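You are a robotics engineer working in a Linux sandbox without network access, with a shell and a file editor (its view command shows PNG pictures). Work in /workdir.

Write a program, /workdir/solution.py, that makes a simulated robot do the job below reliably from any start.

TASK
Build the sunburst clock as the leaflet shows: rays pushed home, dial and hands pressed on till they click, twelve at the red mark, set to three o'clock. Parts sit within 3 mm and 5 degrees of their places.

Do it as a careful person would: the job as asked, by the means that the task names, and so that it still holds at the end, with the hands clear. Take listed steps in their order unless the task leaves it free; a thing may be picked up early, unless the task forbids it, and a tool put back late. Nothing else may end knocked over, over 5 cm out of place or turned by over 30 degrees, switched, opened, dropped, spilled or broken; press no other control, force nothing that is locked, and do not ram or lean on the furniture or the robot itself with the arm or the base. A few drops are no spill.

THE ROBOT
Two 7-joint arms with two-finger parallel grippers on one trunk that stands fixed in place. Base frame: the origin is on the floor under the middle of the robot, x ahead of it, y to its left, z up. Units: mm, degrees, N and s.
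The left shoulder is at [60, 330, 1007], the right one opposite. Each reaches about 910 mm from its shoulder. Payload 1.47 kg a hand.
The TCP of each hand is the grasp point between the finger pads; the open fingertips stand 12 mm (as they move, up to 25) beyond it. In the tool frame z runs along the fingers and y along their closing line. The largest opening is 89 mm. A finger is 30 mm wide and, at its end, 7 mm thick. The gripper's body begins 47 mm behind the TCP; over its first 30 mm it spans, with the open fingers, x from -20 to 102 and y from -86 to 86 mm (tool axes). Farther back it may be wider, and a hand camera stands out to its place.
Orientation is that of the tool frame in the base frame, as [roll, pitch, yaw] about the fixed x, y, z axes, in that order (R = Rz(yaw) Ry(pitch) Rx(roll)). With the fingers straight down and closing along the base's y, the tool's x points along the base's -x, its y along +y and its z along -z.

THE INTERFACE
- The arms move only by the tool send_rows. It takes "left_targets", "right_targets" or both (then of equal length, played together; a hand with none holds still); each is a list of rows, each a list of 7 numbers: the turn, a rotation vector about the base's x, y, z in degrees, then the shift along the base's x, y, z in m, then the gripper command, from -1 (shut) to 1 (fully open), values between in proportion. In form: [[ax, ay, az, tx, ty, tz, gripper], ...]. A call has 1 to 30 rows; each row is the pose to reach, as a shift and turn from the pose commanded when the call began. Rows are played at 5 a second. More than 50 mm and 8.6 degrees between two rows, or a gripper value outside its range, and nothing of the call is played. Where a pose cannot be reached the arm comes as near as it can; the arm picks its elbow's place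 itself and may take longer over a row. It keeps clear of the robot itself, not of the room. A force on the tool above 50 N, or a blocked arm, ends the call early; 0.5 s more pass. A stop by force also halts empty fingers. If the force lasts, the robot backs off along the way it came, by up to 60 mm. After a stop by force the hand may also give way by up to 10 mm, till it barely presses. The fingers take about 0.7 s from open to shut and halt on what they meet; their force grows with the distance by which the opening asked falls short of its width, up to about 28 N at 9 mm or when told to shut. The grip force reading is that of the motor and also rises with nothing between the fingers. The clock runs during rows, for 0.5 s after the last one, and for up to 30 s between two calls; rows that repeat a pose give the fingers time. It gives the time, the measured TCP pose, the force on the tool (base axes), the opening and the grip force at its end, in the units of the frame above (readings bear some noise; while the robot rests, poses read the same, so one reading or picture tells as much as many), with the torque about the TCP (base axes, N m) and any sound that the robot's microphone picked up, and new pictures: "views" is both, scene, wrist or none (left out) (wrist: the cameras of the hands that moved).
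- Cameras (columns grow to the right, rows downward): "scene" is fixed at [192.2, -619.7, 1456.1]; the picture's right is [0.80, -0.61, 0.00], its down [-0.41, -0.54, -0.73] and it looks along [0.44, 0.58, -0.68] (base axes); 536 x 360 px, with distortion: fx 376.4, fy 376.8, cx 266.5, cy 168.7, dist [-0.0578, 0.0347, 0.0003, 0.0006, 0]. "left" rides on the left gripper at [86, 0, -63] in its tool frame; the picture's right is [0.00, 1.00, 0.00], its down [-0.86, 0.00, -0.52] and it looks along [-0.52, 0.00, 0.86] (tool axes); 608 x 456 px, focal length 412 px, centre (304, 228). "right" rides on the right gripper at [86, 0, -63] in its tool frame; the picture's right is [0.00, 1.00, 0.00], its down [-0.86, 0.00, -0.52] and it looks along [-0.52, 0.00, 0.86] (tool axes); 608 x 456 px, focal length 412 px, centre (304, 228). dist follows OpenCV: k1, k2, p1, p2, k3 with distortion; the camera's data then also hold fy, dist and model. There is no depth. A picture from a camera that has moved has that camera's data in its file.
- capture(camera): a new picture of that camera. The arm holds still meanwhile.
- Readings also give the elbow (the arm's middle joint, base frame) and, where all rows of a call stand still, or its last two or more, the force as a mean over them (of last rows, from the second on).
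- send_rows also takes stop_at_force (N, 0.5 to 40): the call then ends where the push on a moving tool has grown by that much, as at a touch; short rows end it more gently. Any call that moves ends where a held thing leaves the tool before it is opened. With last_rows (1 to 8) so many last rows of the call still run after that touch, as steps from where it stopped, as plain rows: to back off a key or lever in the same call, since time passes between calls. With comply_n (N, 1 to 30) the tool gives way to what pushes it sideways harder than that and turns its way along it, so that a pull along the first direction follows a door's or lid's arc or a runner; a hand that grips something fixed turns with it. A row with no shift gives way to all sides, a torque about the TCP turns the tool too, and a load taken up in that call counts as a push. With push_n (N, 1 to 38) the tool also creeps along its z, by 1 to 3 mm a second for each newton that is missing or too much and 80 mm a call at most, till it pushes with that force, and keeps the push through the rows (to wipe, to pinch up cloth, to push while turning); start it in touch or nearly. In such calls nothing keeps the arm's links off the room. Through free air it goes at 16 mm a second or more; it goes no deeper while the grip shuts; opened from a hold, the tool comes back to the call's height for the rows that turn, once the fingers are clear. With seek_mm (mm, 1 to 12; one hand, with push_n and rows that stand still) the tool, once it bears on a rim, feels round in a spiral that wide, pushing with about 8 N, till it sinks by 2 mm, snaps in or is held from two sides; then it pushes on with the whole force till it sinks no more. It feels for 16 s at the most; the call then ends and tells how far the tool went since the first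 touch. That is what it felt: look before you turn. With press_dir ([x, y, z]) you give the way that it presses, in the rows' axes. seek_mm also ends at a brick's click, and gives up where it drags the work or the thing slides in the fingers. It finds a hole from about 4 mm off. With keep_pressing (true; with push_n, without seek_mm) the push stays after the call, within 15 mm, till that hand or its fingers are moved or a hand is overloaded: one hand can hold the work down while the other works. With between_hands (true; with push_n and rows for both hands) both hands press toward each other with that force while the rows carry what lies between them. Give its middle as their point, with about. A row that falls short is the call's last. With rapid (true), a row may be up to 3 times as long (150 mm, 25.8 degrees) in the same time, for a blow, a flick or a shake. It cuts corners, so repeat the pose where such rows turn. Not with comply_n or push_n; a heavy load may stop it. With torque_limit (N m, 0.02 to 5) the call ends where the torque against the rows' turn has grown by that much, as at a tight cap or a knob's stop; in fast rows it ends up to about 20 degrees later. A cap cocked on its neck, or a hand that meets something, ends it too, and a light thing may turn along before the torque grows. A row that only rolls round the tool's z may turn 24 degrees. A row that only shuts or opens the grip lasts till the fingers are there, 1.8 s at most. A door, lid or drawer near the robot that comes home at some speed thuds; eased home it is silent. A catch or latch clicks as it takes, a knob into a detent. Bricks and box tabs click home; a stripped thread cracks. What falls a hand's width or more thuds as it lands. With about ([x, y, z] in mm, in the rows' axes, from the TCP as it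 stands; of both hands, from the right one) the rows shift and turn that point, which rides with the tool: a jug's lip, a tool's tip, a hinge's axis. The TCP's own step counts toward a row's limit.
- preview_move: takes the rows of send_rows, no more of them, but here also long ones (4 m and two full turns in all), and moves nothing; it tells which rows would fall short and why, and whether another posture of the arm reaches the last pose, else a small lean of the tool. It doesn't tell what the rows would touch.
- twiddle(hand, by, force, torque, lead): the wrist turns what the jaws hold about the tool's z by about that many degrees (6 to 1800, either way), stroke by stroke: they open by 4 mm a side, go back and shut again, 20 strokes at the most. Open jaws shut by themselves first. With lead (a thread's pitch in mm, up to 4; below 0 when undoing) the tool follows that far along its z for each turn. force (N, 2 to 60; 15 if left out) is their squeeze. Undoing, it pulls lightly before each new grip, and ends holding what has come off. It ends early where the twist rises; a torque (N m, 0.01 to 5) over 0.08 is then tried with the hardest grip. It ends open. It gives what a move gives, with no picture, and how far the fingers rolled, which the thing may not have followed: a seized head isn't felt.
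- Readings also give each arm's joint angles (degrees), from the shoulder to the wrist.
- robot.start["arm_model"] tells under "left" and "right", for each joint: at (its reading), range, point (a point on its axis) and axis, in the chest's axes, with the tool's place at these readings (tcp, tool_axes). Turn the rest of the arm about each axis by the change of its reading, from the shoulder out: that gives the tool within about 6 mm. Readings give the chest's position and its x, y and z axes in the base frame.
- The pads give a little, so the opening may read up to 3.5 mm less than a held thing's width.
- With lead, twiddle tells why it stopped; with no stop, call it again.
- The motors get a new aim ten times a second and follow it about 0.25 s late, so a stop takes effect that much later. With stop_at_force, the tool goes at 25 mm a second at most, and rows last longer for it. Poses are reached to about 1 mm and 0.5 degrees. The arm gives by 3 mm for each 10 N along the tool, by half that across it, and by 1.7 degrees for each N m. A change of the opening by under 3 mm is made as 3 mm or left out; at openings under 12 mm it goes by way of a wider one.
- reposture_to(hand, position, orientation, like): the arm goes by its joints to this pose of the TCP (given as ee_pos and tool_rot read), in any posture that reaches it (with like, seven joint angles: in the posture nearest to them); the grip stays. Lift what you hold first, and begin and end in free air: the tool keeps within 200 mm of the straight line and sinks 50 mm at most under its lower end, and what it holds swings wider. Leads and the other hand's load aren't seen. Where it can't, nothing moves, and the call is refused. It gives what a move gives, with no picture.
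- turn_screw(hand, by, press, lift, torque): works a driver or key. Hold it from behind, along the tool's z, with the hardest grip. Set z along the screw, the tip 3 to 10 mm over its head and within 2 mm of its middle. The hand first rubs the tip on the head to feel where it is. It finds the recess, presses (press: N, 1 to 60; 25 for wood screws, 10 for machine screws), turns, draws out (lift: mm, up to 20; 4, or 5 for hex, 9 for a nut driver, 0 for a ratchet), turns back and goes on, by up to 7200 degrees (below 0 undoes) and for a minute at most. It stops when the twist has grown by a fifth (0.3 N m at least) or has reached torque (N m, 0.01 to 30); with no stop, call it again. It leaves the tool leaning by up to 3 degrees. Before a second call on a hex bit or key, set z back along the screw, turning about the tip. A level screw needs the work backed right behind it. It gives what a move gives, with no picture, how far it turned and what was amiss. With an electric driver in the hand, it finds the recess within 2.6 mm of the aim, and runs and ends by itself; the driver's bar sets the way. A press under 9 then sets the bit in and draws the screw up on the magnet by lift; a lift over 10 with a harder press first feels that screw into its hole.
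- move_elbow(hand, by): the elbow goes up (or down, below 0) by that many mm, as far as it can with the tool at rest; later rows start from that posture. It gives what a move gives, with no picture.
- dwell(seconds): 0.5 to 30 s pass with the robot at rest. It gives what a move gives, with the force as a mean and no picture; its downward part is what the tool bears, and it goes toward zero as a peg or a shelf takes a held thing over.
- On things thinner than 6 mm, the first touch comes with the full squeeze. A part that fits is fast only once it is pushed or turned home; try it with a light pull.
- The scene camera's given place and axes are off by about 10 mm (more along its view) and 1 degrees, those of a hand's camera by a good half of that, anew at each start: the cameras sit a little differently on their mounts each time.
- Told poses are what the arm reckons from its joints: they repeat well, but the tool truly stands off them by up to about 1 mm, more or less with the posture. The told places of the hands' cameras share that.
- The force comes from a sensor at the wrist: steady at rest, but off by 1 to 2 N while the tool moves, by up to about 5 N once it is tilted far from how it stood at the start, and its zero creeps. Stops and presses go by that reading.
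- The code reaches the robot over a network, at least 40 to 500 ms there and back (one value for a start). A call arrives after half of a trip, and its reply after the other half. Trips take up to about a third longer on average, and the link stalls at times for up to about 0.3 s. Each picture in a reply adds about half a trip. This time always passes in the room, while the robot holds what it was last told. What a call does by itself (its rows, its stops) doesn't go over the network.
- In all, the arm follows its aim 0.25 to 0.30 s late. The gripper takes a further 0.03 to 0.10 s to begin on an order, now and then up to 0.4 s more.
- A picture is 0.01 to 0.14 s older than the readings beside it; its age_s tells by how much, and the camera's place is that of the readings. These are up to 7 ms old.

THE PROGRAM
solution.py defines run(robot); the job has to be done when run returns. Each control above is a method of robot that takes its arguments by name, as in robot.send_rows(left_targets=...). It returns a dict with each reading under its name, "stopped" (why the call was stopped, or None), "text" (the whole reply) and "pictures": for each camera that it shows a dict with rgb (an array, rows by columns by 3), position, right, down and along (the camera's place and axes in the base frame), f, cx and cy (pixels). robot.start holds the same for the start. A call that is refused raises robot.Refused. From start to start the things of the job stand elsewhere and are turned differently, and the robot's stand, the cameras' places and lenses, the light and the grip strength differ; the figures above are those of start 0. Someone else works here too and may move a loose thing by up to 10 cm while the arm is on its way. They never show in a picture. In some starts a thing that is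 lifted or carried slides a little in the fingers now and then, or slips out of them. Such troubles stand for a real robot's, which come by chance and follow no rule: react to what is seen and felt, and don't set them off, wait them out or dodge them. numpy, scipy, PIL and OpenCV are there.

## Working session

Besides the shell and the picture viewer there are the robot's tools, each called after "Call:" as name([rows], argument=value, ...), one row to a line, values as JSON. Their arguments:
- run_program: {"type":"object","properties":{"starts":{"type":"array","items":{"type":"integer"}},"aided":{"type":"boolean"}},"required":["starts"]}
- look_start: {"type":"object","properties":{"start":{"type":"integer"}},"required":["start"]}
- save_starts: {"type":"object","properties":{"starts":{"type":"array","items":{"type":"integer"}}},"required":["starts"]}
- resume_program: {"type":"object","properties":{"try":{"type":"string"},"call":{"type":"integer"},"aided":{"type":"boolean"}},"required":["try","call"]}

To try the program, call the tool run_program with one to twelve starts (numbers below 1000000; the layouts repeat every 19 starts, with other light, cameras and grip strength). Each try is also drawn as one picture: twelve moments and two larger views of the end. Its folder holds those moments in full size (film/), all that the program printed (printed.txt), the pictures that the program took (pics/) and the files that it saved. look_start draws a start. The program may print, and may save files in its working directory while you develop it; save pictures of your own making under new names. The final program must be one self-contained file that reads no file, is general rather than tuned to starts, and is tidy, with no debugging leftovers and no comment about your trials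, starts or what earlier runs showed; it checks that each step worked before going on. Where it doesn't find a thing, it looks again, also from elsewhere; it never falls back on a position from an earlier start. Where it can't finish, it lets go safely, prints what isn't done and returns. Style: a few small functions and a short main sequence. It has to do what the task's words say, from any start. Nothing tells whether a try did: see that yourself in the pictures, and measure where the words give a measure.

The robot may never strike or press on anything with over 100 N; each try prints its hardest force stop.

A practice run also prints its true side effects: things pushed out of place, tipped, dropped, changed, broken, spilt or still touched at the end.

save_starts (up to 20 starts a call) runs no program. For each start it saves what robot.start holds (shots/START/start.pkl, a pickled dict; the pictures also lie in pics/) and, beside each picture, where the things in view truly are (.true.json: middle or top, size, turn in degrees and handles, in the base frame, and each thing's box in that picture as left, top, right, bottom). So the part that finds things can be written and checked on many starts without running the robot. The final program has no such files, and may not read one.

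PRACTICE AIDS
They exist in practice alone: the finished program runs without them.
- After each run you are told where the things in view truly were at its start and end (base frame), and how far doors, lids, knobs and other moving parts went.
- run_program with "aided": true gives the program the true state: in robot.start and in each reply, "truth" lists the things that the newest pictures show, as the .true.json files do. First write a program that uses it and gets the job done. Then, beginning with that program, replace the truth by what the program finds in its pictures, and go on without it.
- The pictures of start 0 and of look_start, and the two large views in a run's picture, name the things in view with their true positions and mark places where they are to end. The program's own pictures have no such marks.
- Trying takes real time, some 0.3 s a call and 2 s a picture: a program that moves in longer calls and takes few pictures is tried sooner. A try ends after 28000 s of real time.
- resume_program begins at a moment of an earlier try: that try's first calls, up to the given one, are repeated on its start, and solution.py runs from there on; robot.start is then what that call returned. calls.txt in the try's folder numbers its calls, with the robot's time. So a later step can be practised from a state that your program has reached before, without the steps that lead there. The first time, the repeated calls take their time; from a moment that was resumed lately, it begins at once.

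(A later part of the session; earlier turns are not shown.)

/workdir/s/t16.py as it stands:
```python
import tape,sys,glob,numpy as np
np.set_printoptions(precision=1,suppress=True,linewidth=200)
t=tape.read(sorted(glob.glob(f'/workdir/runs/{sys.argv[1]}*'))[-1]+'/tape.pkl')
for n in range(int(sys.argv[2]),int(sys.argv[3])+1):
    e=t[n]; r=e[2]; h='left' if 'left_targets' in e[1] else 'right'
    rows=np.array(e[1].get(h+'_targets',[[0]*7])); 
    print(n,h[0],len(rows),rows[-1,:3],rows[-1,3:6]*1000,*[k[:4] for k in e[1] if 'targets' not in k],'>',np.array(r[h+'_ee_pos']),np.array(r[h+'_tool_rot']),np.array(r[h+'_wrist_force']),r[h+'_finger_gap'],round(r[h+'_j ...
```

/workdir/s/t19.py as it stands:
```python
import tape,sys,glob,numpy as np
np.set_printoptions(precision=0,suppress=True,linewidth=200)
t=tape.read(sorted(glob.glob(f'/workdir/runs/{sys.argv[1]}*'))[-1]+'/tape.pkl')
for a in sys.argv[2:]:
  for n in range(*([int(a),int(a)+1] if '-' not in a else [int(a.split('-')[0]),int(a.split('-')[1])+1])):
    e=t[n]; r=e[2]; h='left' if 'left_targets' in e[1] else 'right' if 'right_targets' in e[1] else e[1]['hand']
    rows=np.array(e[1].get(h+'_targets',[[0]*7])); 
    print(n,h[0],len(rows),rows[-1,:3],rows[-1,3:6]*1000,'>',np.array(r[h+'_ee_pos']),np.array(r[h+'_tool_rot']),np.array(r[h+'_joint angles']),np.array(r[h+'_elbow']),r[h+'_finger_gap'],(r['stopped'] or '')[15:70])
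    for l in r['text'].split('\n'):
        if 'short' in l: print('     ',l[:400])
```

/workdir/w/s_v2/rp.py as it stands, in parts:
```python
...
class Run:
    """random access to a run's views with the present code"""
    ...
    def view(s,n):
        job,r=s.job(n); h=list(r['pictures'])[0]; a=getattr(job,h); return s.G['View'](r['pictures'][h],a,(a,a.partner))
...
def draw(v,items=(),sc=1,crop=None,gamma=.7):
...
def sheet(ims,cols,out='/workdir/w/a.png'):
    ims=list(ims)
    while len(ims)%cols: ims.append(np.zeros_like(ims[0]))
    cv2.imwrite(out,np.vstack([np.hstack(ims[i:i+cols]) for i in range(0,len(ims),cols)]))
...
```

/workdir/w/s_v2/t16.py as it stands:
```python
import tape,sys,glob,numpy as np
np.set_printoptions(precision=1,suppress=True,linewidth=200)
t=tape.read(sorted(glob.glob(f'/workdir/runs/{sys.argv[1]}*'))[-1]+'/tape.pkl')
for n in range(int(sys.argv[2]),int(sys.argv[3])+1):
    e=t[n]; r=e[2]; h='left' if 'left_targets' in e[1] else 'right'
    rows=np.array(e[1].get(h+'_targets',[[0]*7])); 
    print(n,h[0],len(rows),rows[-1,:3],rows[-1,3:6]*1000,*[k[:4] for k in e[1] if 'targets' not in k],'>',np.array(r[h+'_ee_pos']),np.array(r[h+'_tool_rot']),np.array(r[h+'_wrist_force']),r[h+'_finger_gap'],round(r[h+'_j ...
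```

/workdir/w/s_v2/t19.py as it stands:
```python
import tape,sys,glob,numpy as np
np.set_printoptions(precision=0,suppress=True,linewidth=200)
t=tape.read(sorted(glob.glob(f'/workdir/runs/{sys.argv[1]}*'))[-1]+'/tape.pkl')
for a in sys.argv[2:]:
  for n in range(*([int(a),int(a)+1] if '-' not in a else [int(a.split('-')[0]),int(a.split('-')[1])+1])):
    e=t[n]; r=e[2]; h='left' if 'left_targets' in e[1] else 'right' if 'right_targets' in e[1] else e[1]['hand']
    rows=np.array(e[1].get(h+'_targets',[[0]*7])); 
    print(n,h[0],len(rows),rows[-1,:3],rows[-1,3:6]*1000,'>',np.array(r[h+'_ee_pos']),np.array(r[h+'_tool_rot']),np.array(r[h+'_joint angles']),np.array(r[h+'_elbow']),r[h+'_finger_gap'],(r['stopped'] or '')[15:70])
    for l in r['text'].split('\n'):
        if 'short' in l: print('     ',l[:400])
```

```bash
cd /workdir/s; for s in 11 17 15 10 14 8; do echo == $s; grep -vE "see drum|find drum|force \[" ../runs/026_start$s/log.txt | cut -c1-170; done
```

```text
== 11
    4 reposture right [ 608.7    1.2 1056. ] [ 75  18 -45  96  -6  45  38] > [ 46  14 -11  96 -21  48  46] [ 0.  -0.1 -0.4]
  13 calibrate right table 730.7 mount [4.38, -1.81, 2.91, -0.22, 0.5, -0.52]
  17 find brass rod  <[ 642.7 -342.4  733.4] h-178.8 t[0.  0.4] s0.88> err [ 0.3  0.3 -3.6] 0.2
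    19 see brass rod <[ 642.1 -342.3  735.9] h-179.1 t[0.  3.4] s0.83> moved [ 0.6 -0.1  2.5] err [ 0.9  0.2 -1.1] -0.1
    20 ! stopped in row 13 (right hand): the force on the tool changed by as much as  
    23 ! stopped in row 6 (right hand): the force on the tool changed by as much as   
  27 close_on right brass rod gap 11.0 off [ 0.5 -0.8  1.6] tilt [-13.    2.9] j [ 20  41 -20  96   1  48   2]
    28 !  thud 
held <[ 1.1  0.  24.5] h-179.7 t[13.  -0.2] s0.00>
    29 !  thud 
Trying again: the right hand did not get where it was sent
    32 !   
    33 !   
    34 !   
    37 !   
    38 !   
    40 !   
    42 !   
    44 !   
    46 !   
    48 !   
    50 !   
    52 !   
    54 !   
none
    56 !   
    60 !   
    61 !   
    62 !   
    63 !   
twist 178 False [ 21.6  34.6   5.9  92.1  -4.   53.7 175.2] False [ 21.6  34.6   5.9  92.1  -4.   53.7 175.2]
    64 !   
Traceback (most recent call last):
  File "/workdir/s/tape.py", line 52, in go
    try: G['run'](t)
         ~~~~~~~~^^^
  File "<string>", line 21, in run
  File "all.py", line 267, in rise
  File "all.py", line 197, in go
prog.Setback: the left hand did not get where it was sent

calls 64 cpu 13
== 17
  12 calibrate right table 730.2 mount [-8.51, -10.87, 0.52, 0.21, -0.1, -0.64]
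  16 find brass rod  <[ 813.9 -264.8  737.4] h45.3 t[-1.5  1.5] s0.92> err [ 0.5 -0.5 -8.6] 0.3
    18 see brass rod <[ 813.5 -264.9  743.4] h44.8 t[-5.6  5.9] s0.83> moved [-0.6  0.2  6. ] err [ 0.1 -0.3 -2.6] -0.2
  20 close_on right brass rod gap 12.0 off [-0.2  0.1  1.6] tilt [ 11.2 -11.1] j [ -4  68  14  49  -2  52 -44]
held <[-6.8  0.  22.1] h0.3 t[  0.1 -23.9] s0.00>
    24 see brass rod <[553.3 178.9 817.9] h-75.3 t[22.6  6.2] s0.82> moved [-0.4 -0.1  0.4] err [-1.7  0.2 -4.1] -0.3
carried gap 12.0 <[-7.   0.1 21.6] h0.1 t[  0.1 -23.5] s0.00>
    29 ! stopped in row 9 (right hand): the force on the tool changed by as much as   
  36 find brass rod  <[ 645.8 -331.4  744.2] h-90.1 t[-1.7  0. ] s0.92> err [ 1.4  0.8 -5.8] -0.1
    38 see brass rod <[ 645.2 -330.1  750.6] h-89.9 t[-1.3  0. ] s0.86> moved [-1.1 -0.6  6.5] err [0.1 0.2 0.6] 0.1
  40 close_on right brass rod gap 12.3 off [0.3 0.2 0.5] tilt [-1.2  0.1] j [  5  37  -5 100   2  44  89]
held <[-0.3  0.  21.1] h-0.0 t[0.1 0.1] s0.00>
    42 !   
Trying again: the right hand did not get where it was sent
    45 !   
    46 !   
    47 !   
    48 !  thud 
    50 !   
    51 !   
    55 !   
    56 !   
twist 178 False [  5.4  32.1   9.5  96.7  -5.3  51.3 109.5] False [  5.4  32.1   9.5  96.7  -5.3  51.3 109.4]
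    63 !   
    64 !   
twist -178 False [  1.   36.3  15.3  90.6 -10.5  54.8  80.9] False [  0.9  36.3  15.5  90.6 -10.3  54.8  80.7]
calls 65 cpu 7
== 15
    2 reposture left [590.2 449.9 950.5] [ 112  -31 -112   99  -30   71 -113] > [ -15   15    2  100    0   65 -133] [ 0.3  0.2 -0.3]
  17 calibrate right table 730.0 mount [0.84, -5.33, 8.68, 0.3, -0.12, -0.13]
  21 find brass rod  <[ 712.  -406.   743.3] h-94.1 t[-0.2  0. ] s0.63> err [ 1.   0.3 -6.7] -1.1
    23 see brass rod <[ 711.5 -404.4  750.1] h-93.0 t[-1.1  0.1] s0.82> moved [-1.5 -0.6  6.9] err [-0.6 -0.3  0.1] 0.0
  25 close_on right brass rod gap 12.4 off [-0.1 -0.2  0.4] tilt [-1.1  0.1] j [-14  50  11  76 -12  54  93]
held <[-0.6  0.  21. ] h-0.3 t[-0.1  0.1] s0.00>
    29 see brass rod <[662.6  44.  816.3] h-74.6 t[0.5 0.4] s0.89> moved [-0.2 -0.1 -0.7] err [-1.  -0.7 -0.7] 0.4
carried gap 12.4 <[-0.8  0.1 21.6] h-0.1 t[-0.1 -0.6] s0.00>
    34 ! stopped in row 8 (right hand): the force on the tool changed by as much as   
  41 find brass rod  <[ 676.3 -403.8  745.1] h-93.1 t[-0.9  0. ] s0.90> err [ 0.8 -0.3 -4.9] -0.1
    43 see brass rod <[ 676.5 -402.9  750.3] h-93.0 t[-1.   0.1] s0.83> moved [-0.8  0.1  5.2] err [-0.1 -0.2  0.3] 0.0
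  45 close_on right brass rod gap 12.4 off [0.4 0.  0.3] tilt [-0.6  0. ] j [-2 43 -6 89  4 48 84]
held <[-0.2  0.  20.9] h-0.1 t[-0.   0.4] s0.00>
    47 !   
Trying again: the right hand did not get where it was sent
    52 ! stopped in row 7 (right hand): the force on the tool changed by as much as   
twist 178 True [ 55.6  41.1 -36.3  90.1  27.2  58.1 162.2] True [ 55.   42.5 -35.3  91.1  28.2  55.6 160.9]
twist -178 True [ 54.7  60.6 -32.5  53.3  29.1  73.  171. ] True [ 54.5  61.9 -32.   53.8  29.4  71.  170.6]
calls 68 cpu 8
== 10
  12 calibrate right table 730.2 mount [-5.9, 1.98, 5.13, -0.01, 0.34, -0.04]
  16 find brass rod  <[ 740.7 -185.   733.9] h-1.2 t[-0. -0.] s0.94> err [ 0.7  0.1 -3.1] -0.2
    18 see brass rod <[ 739.8 -185.3  735.7] h-1.5 t[-0.1 -3.5] s0.89> moved [-0.8 -0.2  1.8] err [-0.2 -0.2 -1.3] -0.5
  20 close_on right brass rod gap 12.3 off [-0.4 -0.4  0.6] tilt [-0.2 -3.7] j [13 57 -2 66  1 53 13]
held <[-1.2  0.  21.2] h0.3 t[ 0.1 -0.2] s0.00>
    24 see brass rod <[564.8 102.5 815.9] h-75.2 t[0.5 0.2] s0.95> moved [-0.3  0.1 -1.2] err [-0.3  0.4 -1.1] -0.2
carried gap 12.3 <[-1.5 -0.1 22.3] h0.1 t[ 0.1 -0.6] s0.00>
    29 ! stopped in row 10 (right hand): the force on the tool changed by as much as  
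  36 find brass rod  <[ 669.1 -312.1  744.6] h-84.3 t[-1.7 -0.2] s0.91> err [ 1.2  0.4 -5.4] -0.3
    38 see brass rod <[ 669.  -311.4  749.8] h-84.3 t[-1.   0.1] s0.84> moved [-0.6  0.   5.2] err [ 0.4  0.4 -0.2] -0.3
  40 close_on right brass rod gap 12.3 off [-0.6  0.  -0.2] tilt [-1.   0.2] j [ 13  42 -13  92  10  48  80]
held <[-0.3  0.  20.3] h-0.1 t[0.1 0. ] s0.00>
    44 see brass rod <[595.8 101.9 816.6] h-74.7 t[0.9 0.1] s0.91> moved [-0.4  0.1 -0.2] err [-0.6  0.4 -1.4] 0.3
carried gap 12.3 <[-0.7 -0.1 20.5] h0.1 t[ 0.1 -0.8] s0.00>
    49 ! stopped in row 6 (right hand): the force on the tool changed by as much as   
twist 178 True [ 41.2  36.  -17.1  91.5  12.3  54.2 170.5] True [ 41.   37.8 -16.8  92.1  12.9  52.  170.2]
twist -178 True [ 47.9  57.9 -18.   53.5  16.2  70.9 175.7] True [ 48.2  58.6 -17.8  55.3  16.3  67.9 175. ]
calls 65 cpu 7
== 14
    4 reposture right [ 609.1   -0.9 1056.2] [ 76  17 -46  97  -6  44  37] > [ 44  13 -10  96 -21  46  46] [-0.3  0.5 -0.2]
  17 calibrate right table 729.5 mount [-4.82, 1.72, -5.85, -0.08, 0.32, -0.45]
  21 find brass rod  <[ 601.2 -285.   734.2] h175.9 t[0.1 1.1] s0.93> err [ 0.8 -0.5 -2.8] -0.1
    23 see brass rod <[ 600.4 -285.1  735.3] h175.8 t[0.1 3.1] s0.86> moved [0.9 0.2 1.1] err [ 1.7 -0.4 -1.7] -0.2
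    24 ! stopped in row 13 (right hand): the force on the tool changed by as much as  
    27 ! stopped in row 6 (right hand): the force on the tool changed by as much as   
  31 close_on right brass rod gap 12.0 off [-0.1  1.1  0. ] tilt [-12.8   4.1] j [ 29  37 -22 105   2  47  13]
    32 ! stopped in row 2 (right hand): the held thing left the tool; the commanded   
Trying again: the right hand did not get where it was sent
  40 find brass rod  <[ 644.8 -380.4  744.1] h-90.1 t[-0.8  0.1] s0.92> err [ 0.4 -0.2 -5.9] -0.1
    42 see brass rod <[ 644.1 -379.4  749.9] h-90.0 t[-1.5  0.1] s0.84> moved [-1.  -0.7  5.9] err [-0.6 -0.9 -0.1] -0.0
  44 close_on right brass rod gap 12.5 off [-0.   0.2  0.3] tilt [-1.2 -0. ] j [ 26  43 -36  98  30  49  67]
held <[-0.3  0.  20.9] h0.0 t[-0.1  0.3] s0.00>
    48 see brass rod <[594.9  10.  814.9] h-75.0 t[0.7 0.3] s0.94> moved [-0.4 -0.1 -1.1] err [-1.2 -1.4 -2.1] -0.0
carried gap 12.5 <[-0.8  0.1 22. ] h0.0 t[-0.1 -0.8] s0.00>
    53 ! stopped in row 6 (right hand): the force on the tool changed by as much as   
twist 178 True [ 39.7  36.1 -15.4  91.   10.5  54.7 171.6] True [ 39.4  37.3 -14.7  92.3  11.6  51.6 170.7]
twist -178 True [ 47.7  57.7 -17.2  53.8  15.1  70.6 175.6] True [ 47.7  58.4 -16.8  55.6  15.7  67.7 175.5]
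calls 69 cpu 8
== 8
  12 calibrate right table 730.3 mount [8.09, -3.76, -6.49, 0.49, -0.02, 0.14]
  16 find brass rod  <[ 664.8 -147.8  734.2] h-176.5 t[-0.   0.9] s0.93> err [ 1.2 -0.6 -2.8] 0.5
    18 see brass rod <[ 664.8 -148.3  736.6] h-176.8 t[-0.1  2.2] s0.88> moved [0.  0.5 2.4] err [ 1.2 -0.1 -0.4] 0.2
  20 close_on right brass rod gap 12.3 off [ 0.3 -0.1  0. ] tilt [-0.1  2.4] j [13 48  4 82 -4 53 15]
held <[ 0.7  0.  20.6] h-179.8 t[0.  0.1] s0.00>
    24 see brass rod <[556.2 151.4 817.1] h104.9 t[-0.1  0.4] s0.92> moved [ 0.8  0.  -0.8] err [ 1.6 -0.2  0.1] -0.1
carried gap 12.3 <[-0.   0.  21.4] h-179.9 t[ 0.  -0.2] s0.00>
    29 ! stopped in row 10 (right hand): the force on the tool changed by as much as  
  36 find brass rod  <[ 574.6 -277.4  744.7] h-91.5 t[-1.2  0.1] s0.91> err [ 0.4 -0.3 -5.3] -0.5
    38 see brass rod <[ 575.  -276.3  750.5] h-91.4 t[-1.   0.1] s0.82> moved [-0.9  0.4  5.8] err [-0.7  0.1  0.5] -0.4
  40 close_on right brass rod gap 12.3 off [ 0.4  0.4 -0.3] tilt [-0.9  0. ] j [  6  26   1 117  -2  37  99]
held <[ 0.   0.  20.2] h0.0 t[-0.1  0.1] s0.00>
    44 see brass rod <[585.3 152.3 816.4] h-74.9 t[0.3 0.4] s0.93> moved [-0.6 -0.1 -1.2] err [-1.1  0.  -1.6] 0.1
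carried gap 12.3 <[-0.6  0.1 21.4] h0.1 t[-0.1 -0.6] s0.00>
    49 ! stopped in row 6 (right hand): the force on the tool changed by as much as   
  56 find brass rod  <[ 539.4 -276.8  744.6] h-91.7 t[-1.5  0. ] s0.91> err [ 0.8 -0.5 -5.4] -0.7
    58 see brass rod <[ 539.8 -275.6  750.6] h-91.4 t[-1.3  0.1] s0.83> moved [-1.   0.3  6. ] err [-0.4 -0.1  0.6] -0.4
  60 close_on right brass rod gap 12.3 off [0.6 0.6 0.1] tilt [-1.4  0.1] j [  0  21   7 125  -7  34 103]
held <[ 0.   0.  20.7] h0.2 t[ 0. -0.] s0.00>
    62 !   
Trying again: the right hand did not get where it was sent
    67 ! stopped in row 6 (right hand): the force on the tool changed by as much as   
twist 178 True [ 41.   36.1 -17.   91.1  12.1  54.5 170.6] True [ 40.7  37.9 -16.5  91.9  12.7  52.1 170.1]
twist -178 True [ 48.2  57.9 -18.3  53.7  16.3  70.7 175.3] True [ 48.4  58.9 -18.1  55.2  16.6  68.  175.4]
calls 83 cpu 8
```

```bash
cd /workdir/s; python t16.py 026_start11 19 34; python t19.py 026_start11 29 32-34 37| cut -c1-330;  python t19.py 026_start17 42 45-47 50| cut -c1-330; python t16.py 026_start14 24 33
```

```text
19 r 1 [0. 0. 0.] [0. 0. 0.] view > [ 642.1 -342.1  802.2] [179.9   0.2   1.2] [-0.2 -0.1  0.1] 20.5 -10 
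20 r 17 [ 0.1  3.2 -0.3] [ -0.2  -0.2 -43.9] stop > [ 642.4 -342.2  764.4] [180.    2.8   1.2] [-0.4  0.2  0.5] 20.5 -10 13 (right hand): the force on the tool changed by as mu
21 r 6 [0. 0. 0.] [ 0.5  0.  10. ] > [ 643.1 -342.2  774.3] [-179.7    3.3    1.2] [ 0.  -0.2  0.1] 20.5 -10 
22 r 2 [12.7  0.3 -1. ] [ 0.2 -9.7  7.6] > [ 643.  -350.3  781.9] [-167.2    3.4    0.8] [0.1 0.3 0. ] 20.5 -20 
23 r 10 [ 0.3 -0.   0.1] [ -1.1   3.3 -21.4] stop > [ 642.6 -350.   767.4] [-167.2    3.4    0.7] [0.  0.3 0.2] 20.5 -21 6 (right hand): the force on the tool changed by as muc
24 r 6 [0. 0. 0.] [ 0.6 -2.2  9.7] > [ 642.9 -352.2  777. ] [-167.2    3.4    0.7] [-0.1 -0.2 -0.1] 20.5 -20 
25 r 4 [-25.7  -0.4   1.7] [ 0.1 19.4  4.9] > [ 643.1 -332.1  782. ] [167.3   3.3   0.8] [ 0.1  0.1 -0.1] 20.5 3 
26 r 10 [-0.2  0.1  0.1] [ -1.3  -5.6 -21.6] stop > [ 641.8 -338.2  761.3] [167.3   3.3   1.3] [-0.6  0.2  2.6] 20.5 2 
27 r 1 [0. 0. 0.] [0. 0. 0.] > [ 642.3 -338.5  762. ] [167.1   3.2   1.3] [-0.1 -1.   3.9] 11.0 2 
28 r 2 [-0.  0. -0.] [ 0.  0. 63.] > [ 641.7 -338.7  823.5] [167.3   3.4   1.3] [ 0.  -0.4  0.2] 11.0 2 
29 r 13 [  8.8 -11.1 -76.3] [ 15.  424.6  18.1] > [655.1  69.2 839.9] [179.5  -0.4 -72.2] [-0.1 -0.1 -0.2] 11.0 103 
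30 r 2 [0. 0. 0.] [0. 0. 0.] > [655.4  69.  840.4] [179.6  -0.4 -72.1] [-0.1  0.2  0. ] 11.0 103 
31 r 1 [ 0. -0. -0.] [ 0.   0.  20.3] > [654.5  68.3 860.8] [179.8  -0.3 -72.1] [ 0.1 -0.4  0.3] 11.0 102 
32 r 12 [-8.9 10.9 73.4] [ -12.2 -406.8    0. ] > [654.8  22.7 861.1] [178.4  -1.6 -63.8] [ 0.  -0.2 -0.7] 11.0 94 
33 r 11 [-7.6 10.5 65. ] [ -12.5 -361.2  -79.1] > [656.1  17.8 860.3] [177.7  -1.5 -62.7] [-0.2 -0.1 -0.4] 11.0 93 
34 r 29 [0. 0. 0.] [   0.     0.  -103.7] stop > [658.6  19.4 833. ] [177.7  -1.5 -62.7] [ 0.1 -0.1  0. ] 11.0 93 
29 r 13 [  9. -11. -76.] [ 15. 425.  18.] > [655.  69. 840.] [180.  -0. -72.] [ 37.  76. -20.  18.  19.  88. 103.] [ 308. -167. 1030.] 11.0 
      right hand out of reach, approached as far as the arm can: row 13 (row 13: the arm is stretched; short by 18.0 mm and 3.0 degrees)
32 r 12 [-9. 11. 73.] [ -12. -407.    0.] > [655.  23. 861.] [178.  -2. -64.] [ 30.  84. -24.  -4.  23. 101.  94.] [ 328. -203.  988.] 11.0 
      right hand out of reach, approached as far as the arm can: row 2 (row 2: joint 4 at its end (1 is at the shoulder); short by 22.0 mm and 4.0 degrees)
33 r 11 [-8. 11. 65.] [ -12. -361.  -79.] > [656.  18. 860.] [178.  -2. -63.] [ 29.  84. -24.  -3.  23. 101.  93.] [ 329. -203.  990.] 11.0 
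      right hand out of reach, approached as far as the arm can: row 1 (row 1: joint 4 at its end (1 is at the shoulder); short by 29.0 mm and 5.0 degrees)
34 r 29 [0. 0. 0.] [   0.    0. -104.] > [659.  19. 833.] [178.  -2. -63.] [ 29.  87. -24.  -4.  22.  99.  93.] [ 328. -205.  975.] 11.0 
      right hand out of reach, approached as far as the arm can: row 5 (row 5: joint 4 at its end (1 is at the shoulder); short by 7.0 mm and 0.0 degrees)
37 r 14 [ 2. -1. -0.] [ -68. -469.   91.] > [658.   9. 862.] [177.  -2. -63.] [ 29.  84. -24.  -3.  22. 102.  92.] [ 330. -207.  989.] 25.1 
      right hand out of reach, approached as far as the arm can: row 1 (row 1: joint 4 at its end (1 is at the shoulder); short by 24.0 mm and 0.0 degrees)
42 r 15 [ 1.  0. 15.] [-57. 502.  17.] > [588. 160. 837.] [-180.    0.  -75.] [ 43.  76.   2.  18.  -2.  86. 119.] [ 277. -128. 1028.] 12.3 
      right hand out of reach, approached as far as the arm can: row 15 (row 15: the arm is stretched; short by 12.0 mm and 0.0 degrees)
45 r 15 [ -1.   0. -15.] [  58. -488.    0.] > [594. 122. 860.] [180.  -0. -77.] [ 40.  85.  -0.  -3.   0.  98. 117.] [ 286. -138.  982.] 12.3 
      right hand out of reach, approached as far as the arm can: row 2 (row 2: joint 4 at its end (1 is at the shoulder); short by 27.0 mm and 1.0 degrees)
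46 r 14 [ -1.  -0. -13.] [  52. -452.  -69.] > [596. 119. 860.] [180.  -0. -77.] [ 40.  85.   0.  -4.   0.  99. 117.] [ 287. -140.  980.] 12.3 
      right hand out of reach, approached as far as the arm can: row 1 (row 1: joint 4 at its end (1 is at the shoulder); short by 30.0 mm and 1.0 degrees)
47 r 29 [0. 0. 0.] [   0.    0. -105.] > [597. 120. 832.] [180.  -0. -77.] [ 40.  88.  -0.  -4.   0.  97. 117.] [ 286. -141.  964.] 12.3 
      right hand out of reach, approached as far as the arm can: row 5 (row 5: joint 4 at its end (1 is at the shoulder); short by 7.0 mm and 0.0 degrees)
50 r 17 [ 0. -0.  0.] [  -8. -570.   88.] > [598. 109. 863.] [180.  -0. -77.] [ 39.  85.   0.  -5.   0. 100. 116.] [ 289. -143.  978.] 26.0 
      right hand out of reach, approached as far as the arm can: row 1 (row 1: joint 4 at its end (1 is at the shoulder); short by 24.0 mm and 0.0 degrees)
24 r 17 [ 0.1  2.1 -0. ] [ -1.6   0.7 -42.5] stop > [ 600.8 -284.3  763.2] [179.8   2.8  -4.3] [-0.3 -0.1  0.8] 20.0 -1 13 (right hand): the force on the tool changed by as mu
25 r 6 [0. 0. 0.] [ 0.5 -0.  10. ] > [ 600.8 -284.4  773. ] [179.8   2.8  -4.3] [ 0.1 -0.1  0. ] 20.0 0 
26 r 2 [13.1 -0.6 -0.6] [ -0.2 -10.2   7.6] > [ 601.2 -294.3  780.2] [-167.3    3.5   -4.1] [ 0.  -0.2  0.5] 20.0 -14 
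27 r 10 [ 0.2 -0.4 -0.2] [ -1.4   4.7 -21. ] stop > [ 600.3 -291.1  766.3] [-166.8    3.3   -4.3] [-0.1  0.1  1.5] 20.0 -15 6 (right hand): the force on the tool changed by as muc
28 r 6 [0. 0. 0.] [ 0.4 -2.3  9.7] > [ 600.7 -293.6  775.8] [-166.8    3.3   -4.4] [0.  0.  0.7] 20.0 -15 
29 r 4 [-26.2   1.8   1.6] [ 1.4 18.1  4.8] > [ 601.9 -276.8  780.6] [166.9   3.2  -4.2] [-0.4 -0.4  0. ] 20.0 13 
30 r 10 [ 0.  -0.1 -0. ] [ -1.4  -3.6 -21.3] stop > [ 600.3 -279.3  759.2] [166.9   3.2  -4.2] [-0.4  0.  -0.3] 20.0 13 
31 r 1 [0. 0. 0.] [0. 0. 0.] > [ 600.4 -279.3  759.3] [166.9   3.2  -4.2] [-0.3 -0.2 -0.4] 12.0 13 
32 r 2 [ 0. -0. -0.] [ 0.  0. 63.] > [ 600.4 -278.9  822.6] [166.9   3.2  -4.2] [-0.1  0.  -0.4] 0.0 13 2 (right hand): the held thing left the tool; the comma
33 r 2 [0. 0. 0.] [0. 0. 0.] > [ 600.5 -278.9  822.5] [166.9   3.2  -4.2] [-0.4  0.  -0.3] 0.0 13 
```

View /workdir/runs/026_start11/film.png

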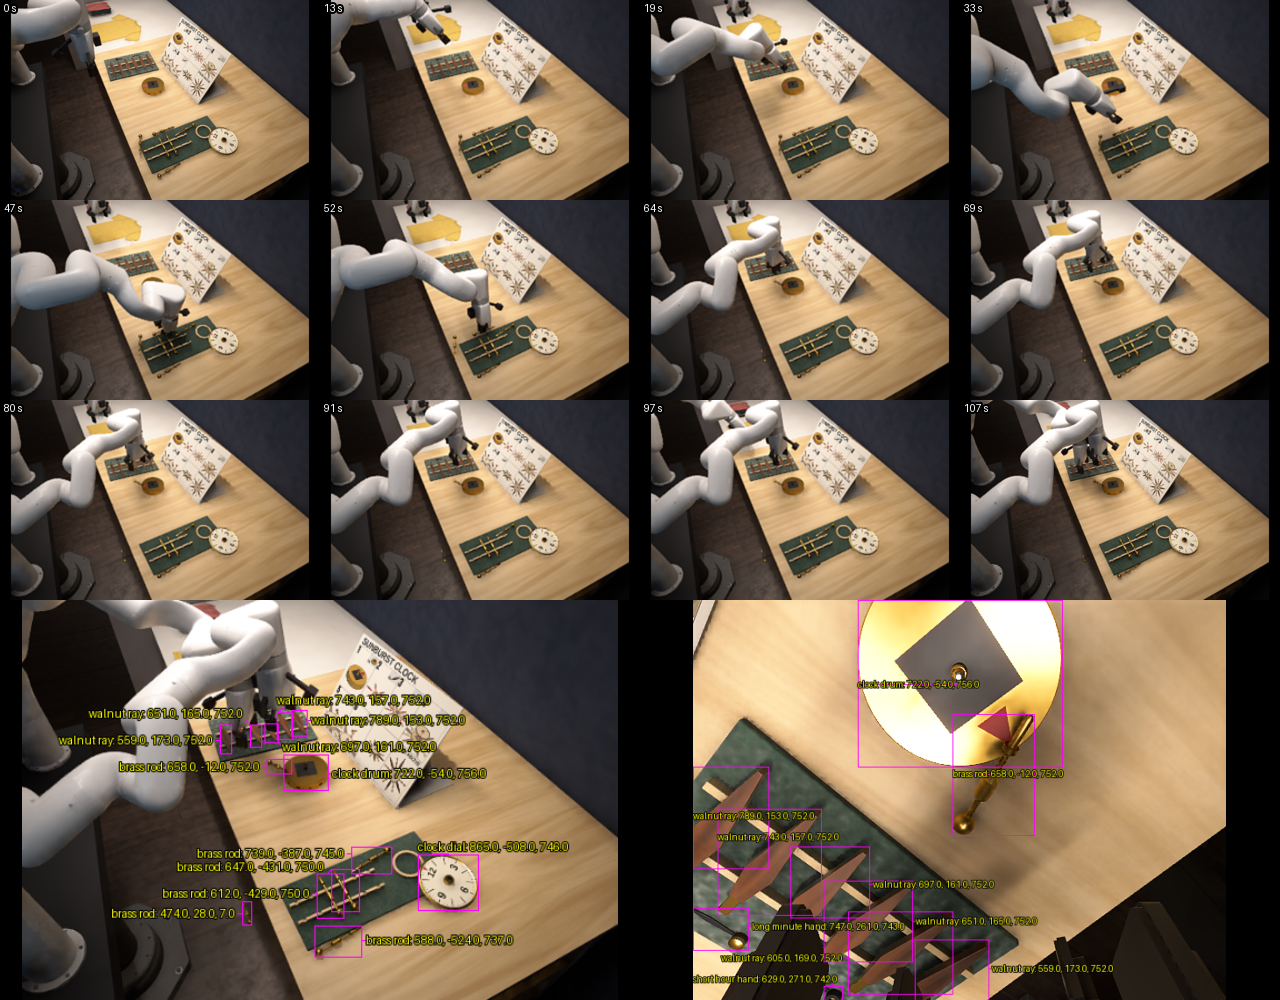

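```bash
cd /workdir/s; ls ../runs/026_start11/film; python - <<'E'
from rp import *
R=Run('026_start11')
fs=sorted(glob.glob(R.d+'/film/*'))
ims=[draw(R.view(n)) for n in (15,17,19)]
for f in fs[3:6]:
    im=cv2.imread(f); h,w=im.shape[:2]; ims.append(cv2.resize(im[int(h*.45):,int(w*.3):int(w*.79)],(608,456),interpolation=cv2.INTER_CUBIC))
sheet(ims,3)
for n in (2,15,17,19): print(n,[(t['centre'],t['yaw'],t['tilt']) for t in R.t[n][2].get('truth',[]) if t['name']=='brass rod'])
print([(n,e[2]['clock']) for n,e in enumerate(R.t) if 18<n<31])
E
```

```text
00_0s.png
01_13s.png
02_19s.png
03_33s.png
04_47s.png
05_52s.png
06_64s.png
07_69s.png
08_80s.png
09_91s.png
10_97s.png
11_107s.png
2 [([523.0, -370.0, 746.0], 68.0, 9), ([649.0, -342.0, 737.0], -179.0, 3), ([610.0, -424.0, 750.0], -90.0, 0), ([645.0, -424.0, 750.0], -90.0, 0), ([588.0, -524.0, 737.0], -172.0, 54), ([738.0, -386.0, 745.0], 6.0, 3)]
15 [([523.0, -370.0, 746.0], 68.0, 9), ([649.0, -342.0, 737.0], -179.0, 3), ([610.0, -424.0, 750.0], -90.0, 0), ([645.0, -424.0, 750.0], -90.0, 0), ([588.0, -524.0, 737.0], -172.0, 54), ([738.0, -386.0, 745.0], 6.0, 3)]
17 [([523.0, -370.0, 746.0], 68.0, 9), ([649.0, -342.0, 737.0], -179.0, 3), ([610.0, -424.0, 750.0], -90.0, 0), ([645.0, -424.0, 750.0], -90.0, 0), ([588.0, -524.0, 737.0], -172.0, 54), ([738.0, -386.0, 745.0], 6.0, 3)]
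19 [([523.0, -370.0, 746.0], 68.0, 9), ([649.0, -342.0, 737.0], -179.0, 3), ([610.0, -424.0, 750.0], -90.0, 0), ([645.0, -424.0, 750.0], -90.0, 0), ([588.0, -524.0, 737.0], -172.0, 54), ([738.0, -386.0, 745.0], 6.0, 3)]
[(19, 37.2), (20, 40.7), (21, 42.5), (22, 43.5), (23, 45.3), (24, 47.1), (25, 48.7), (26, 51.3), (27, 52.3), (28, 53.4), (29, 56.9), (30, 57.9)]
```

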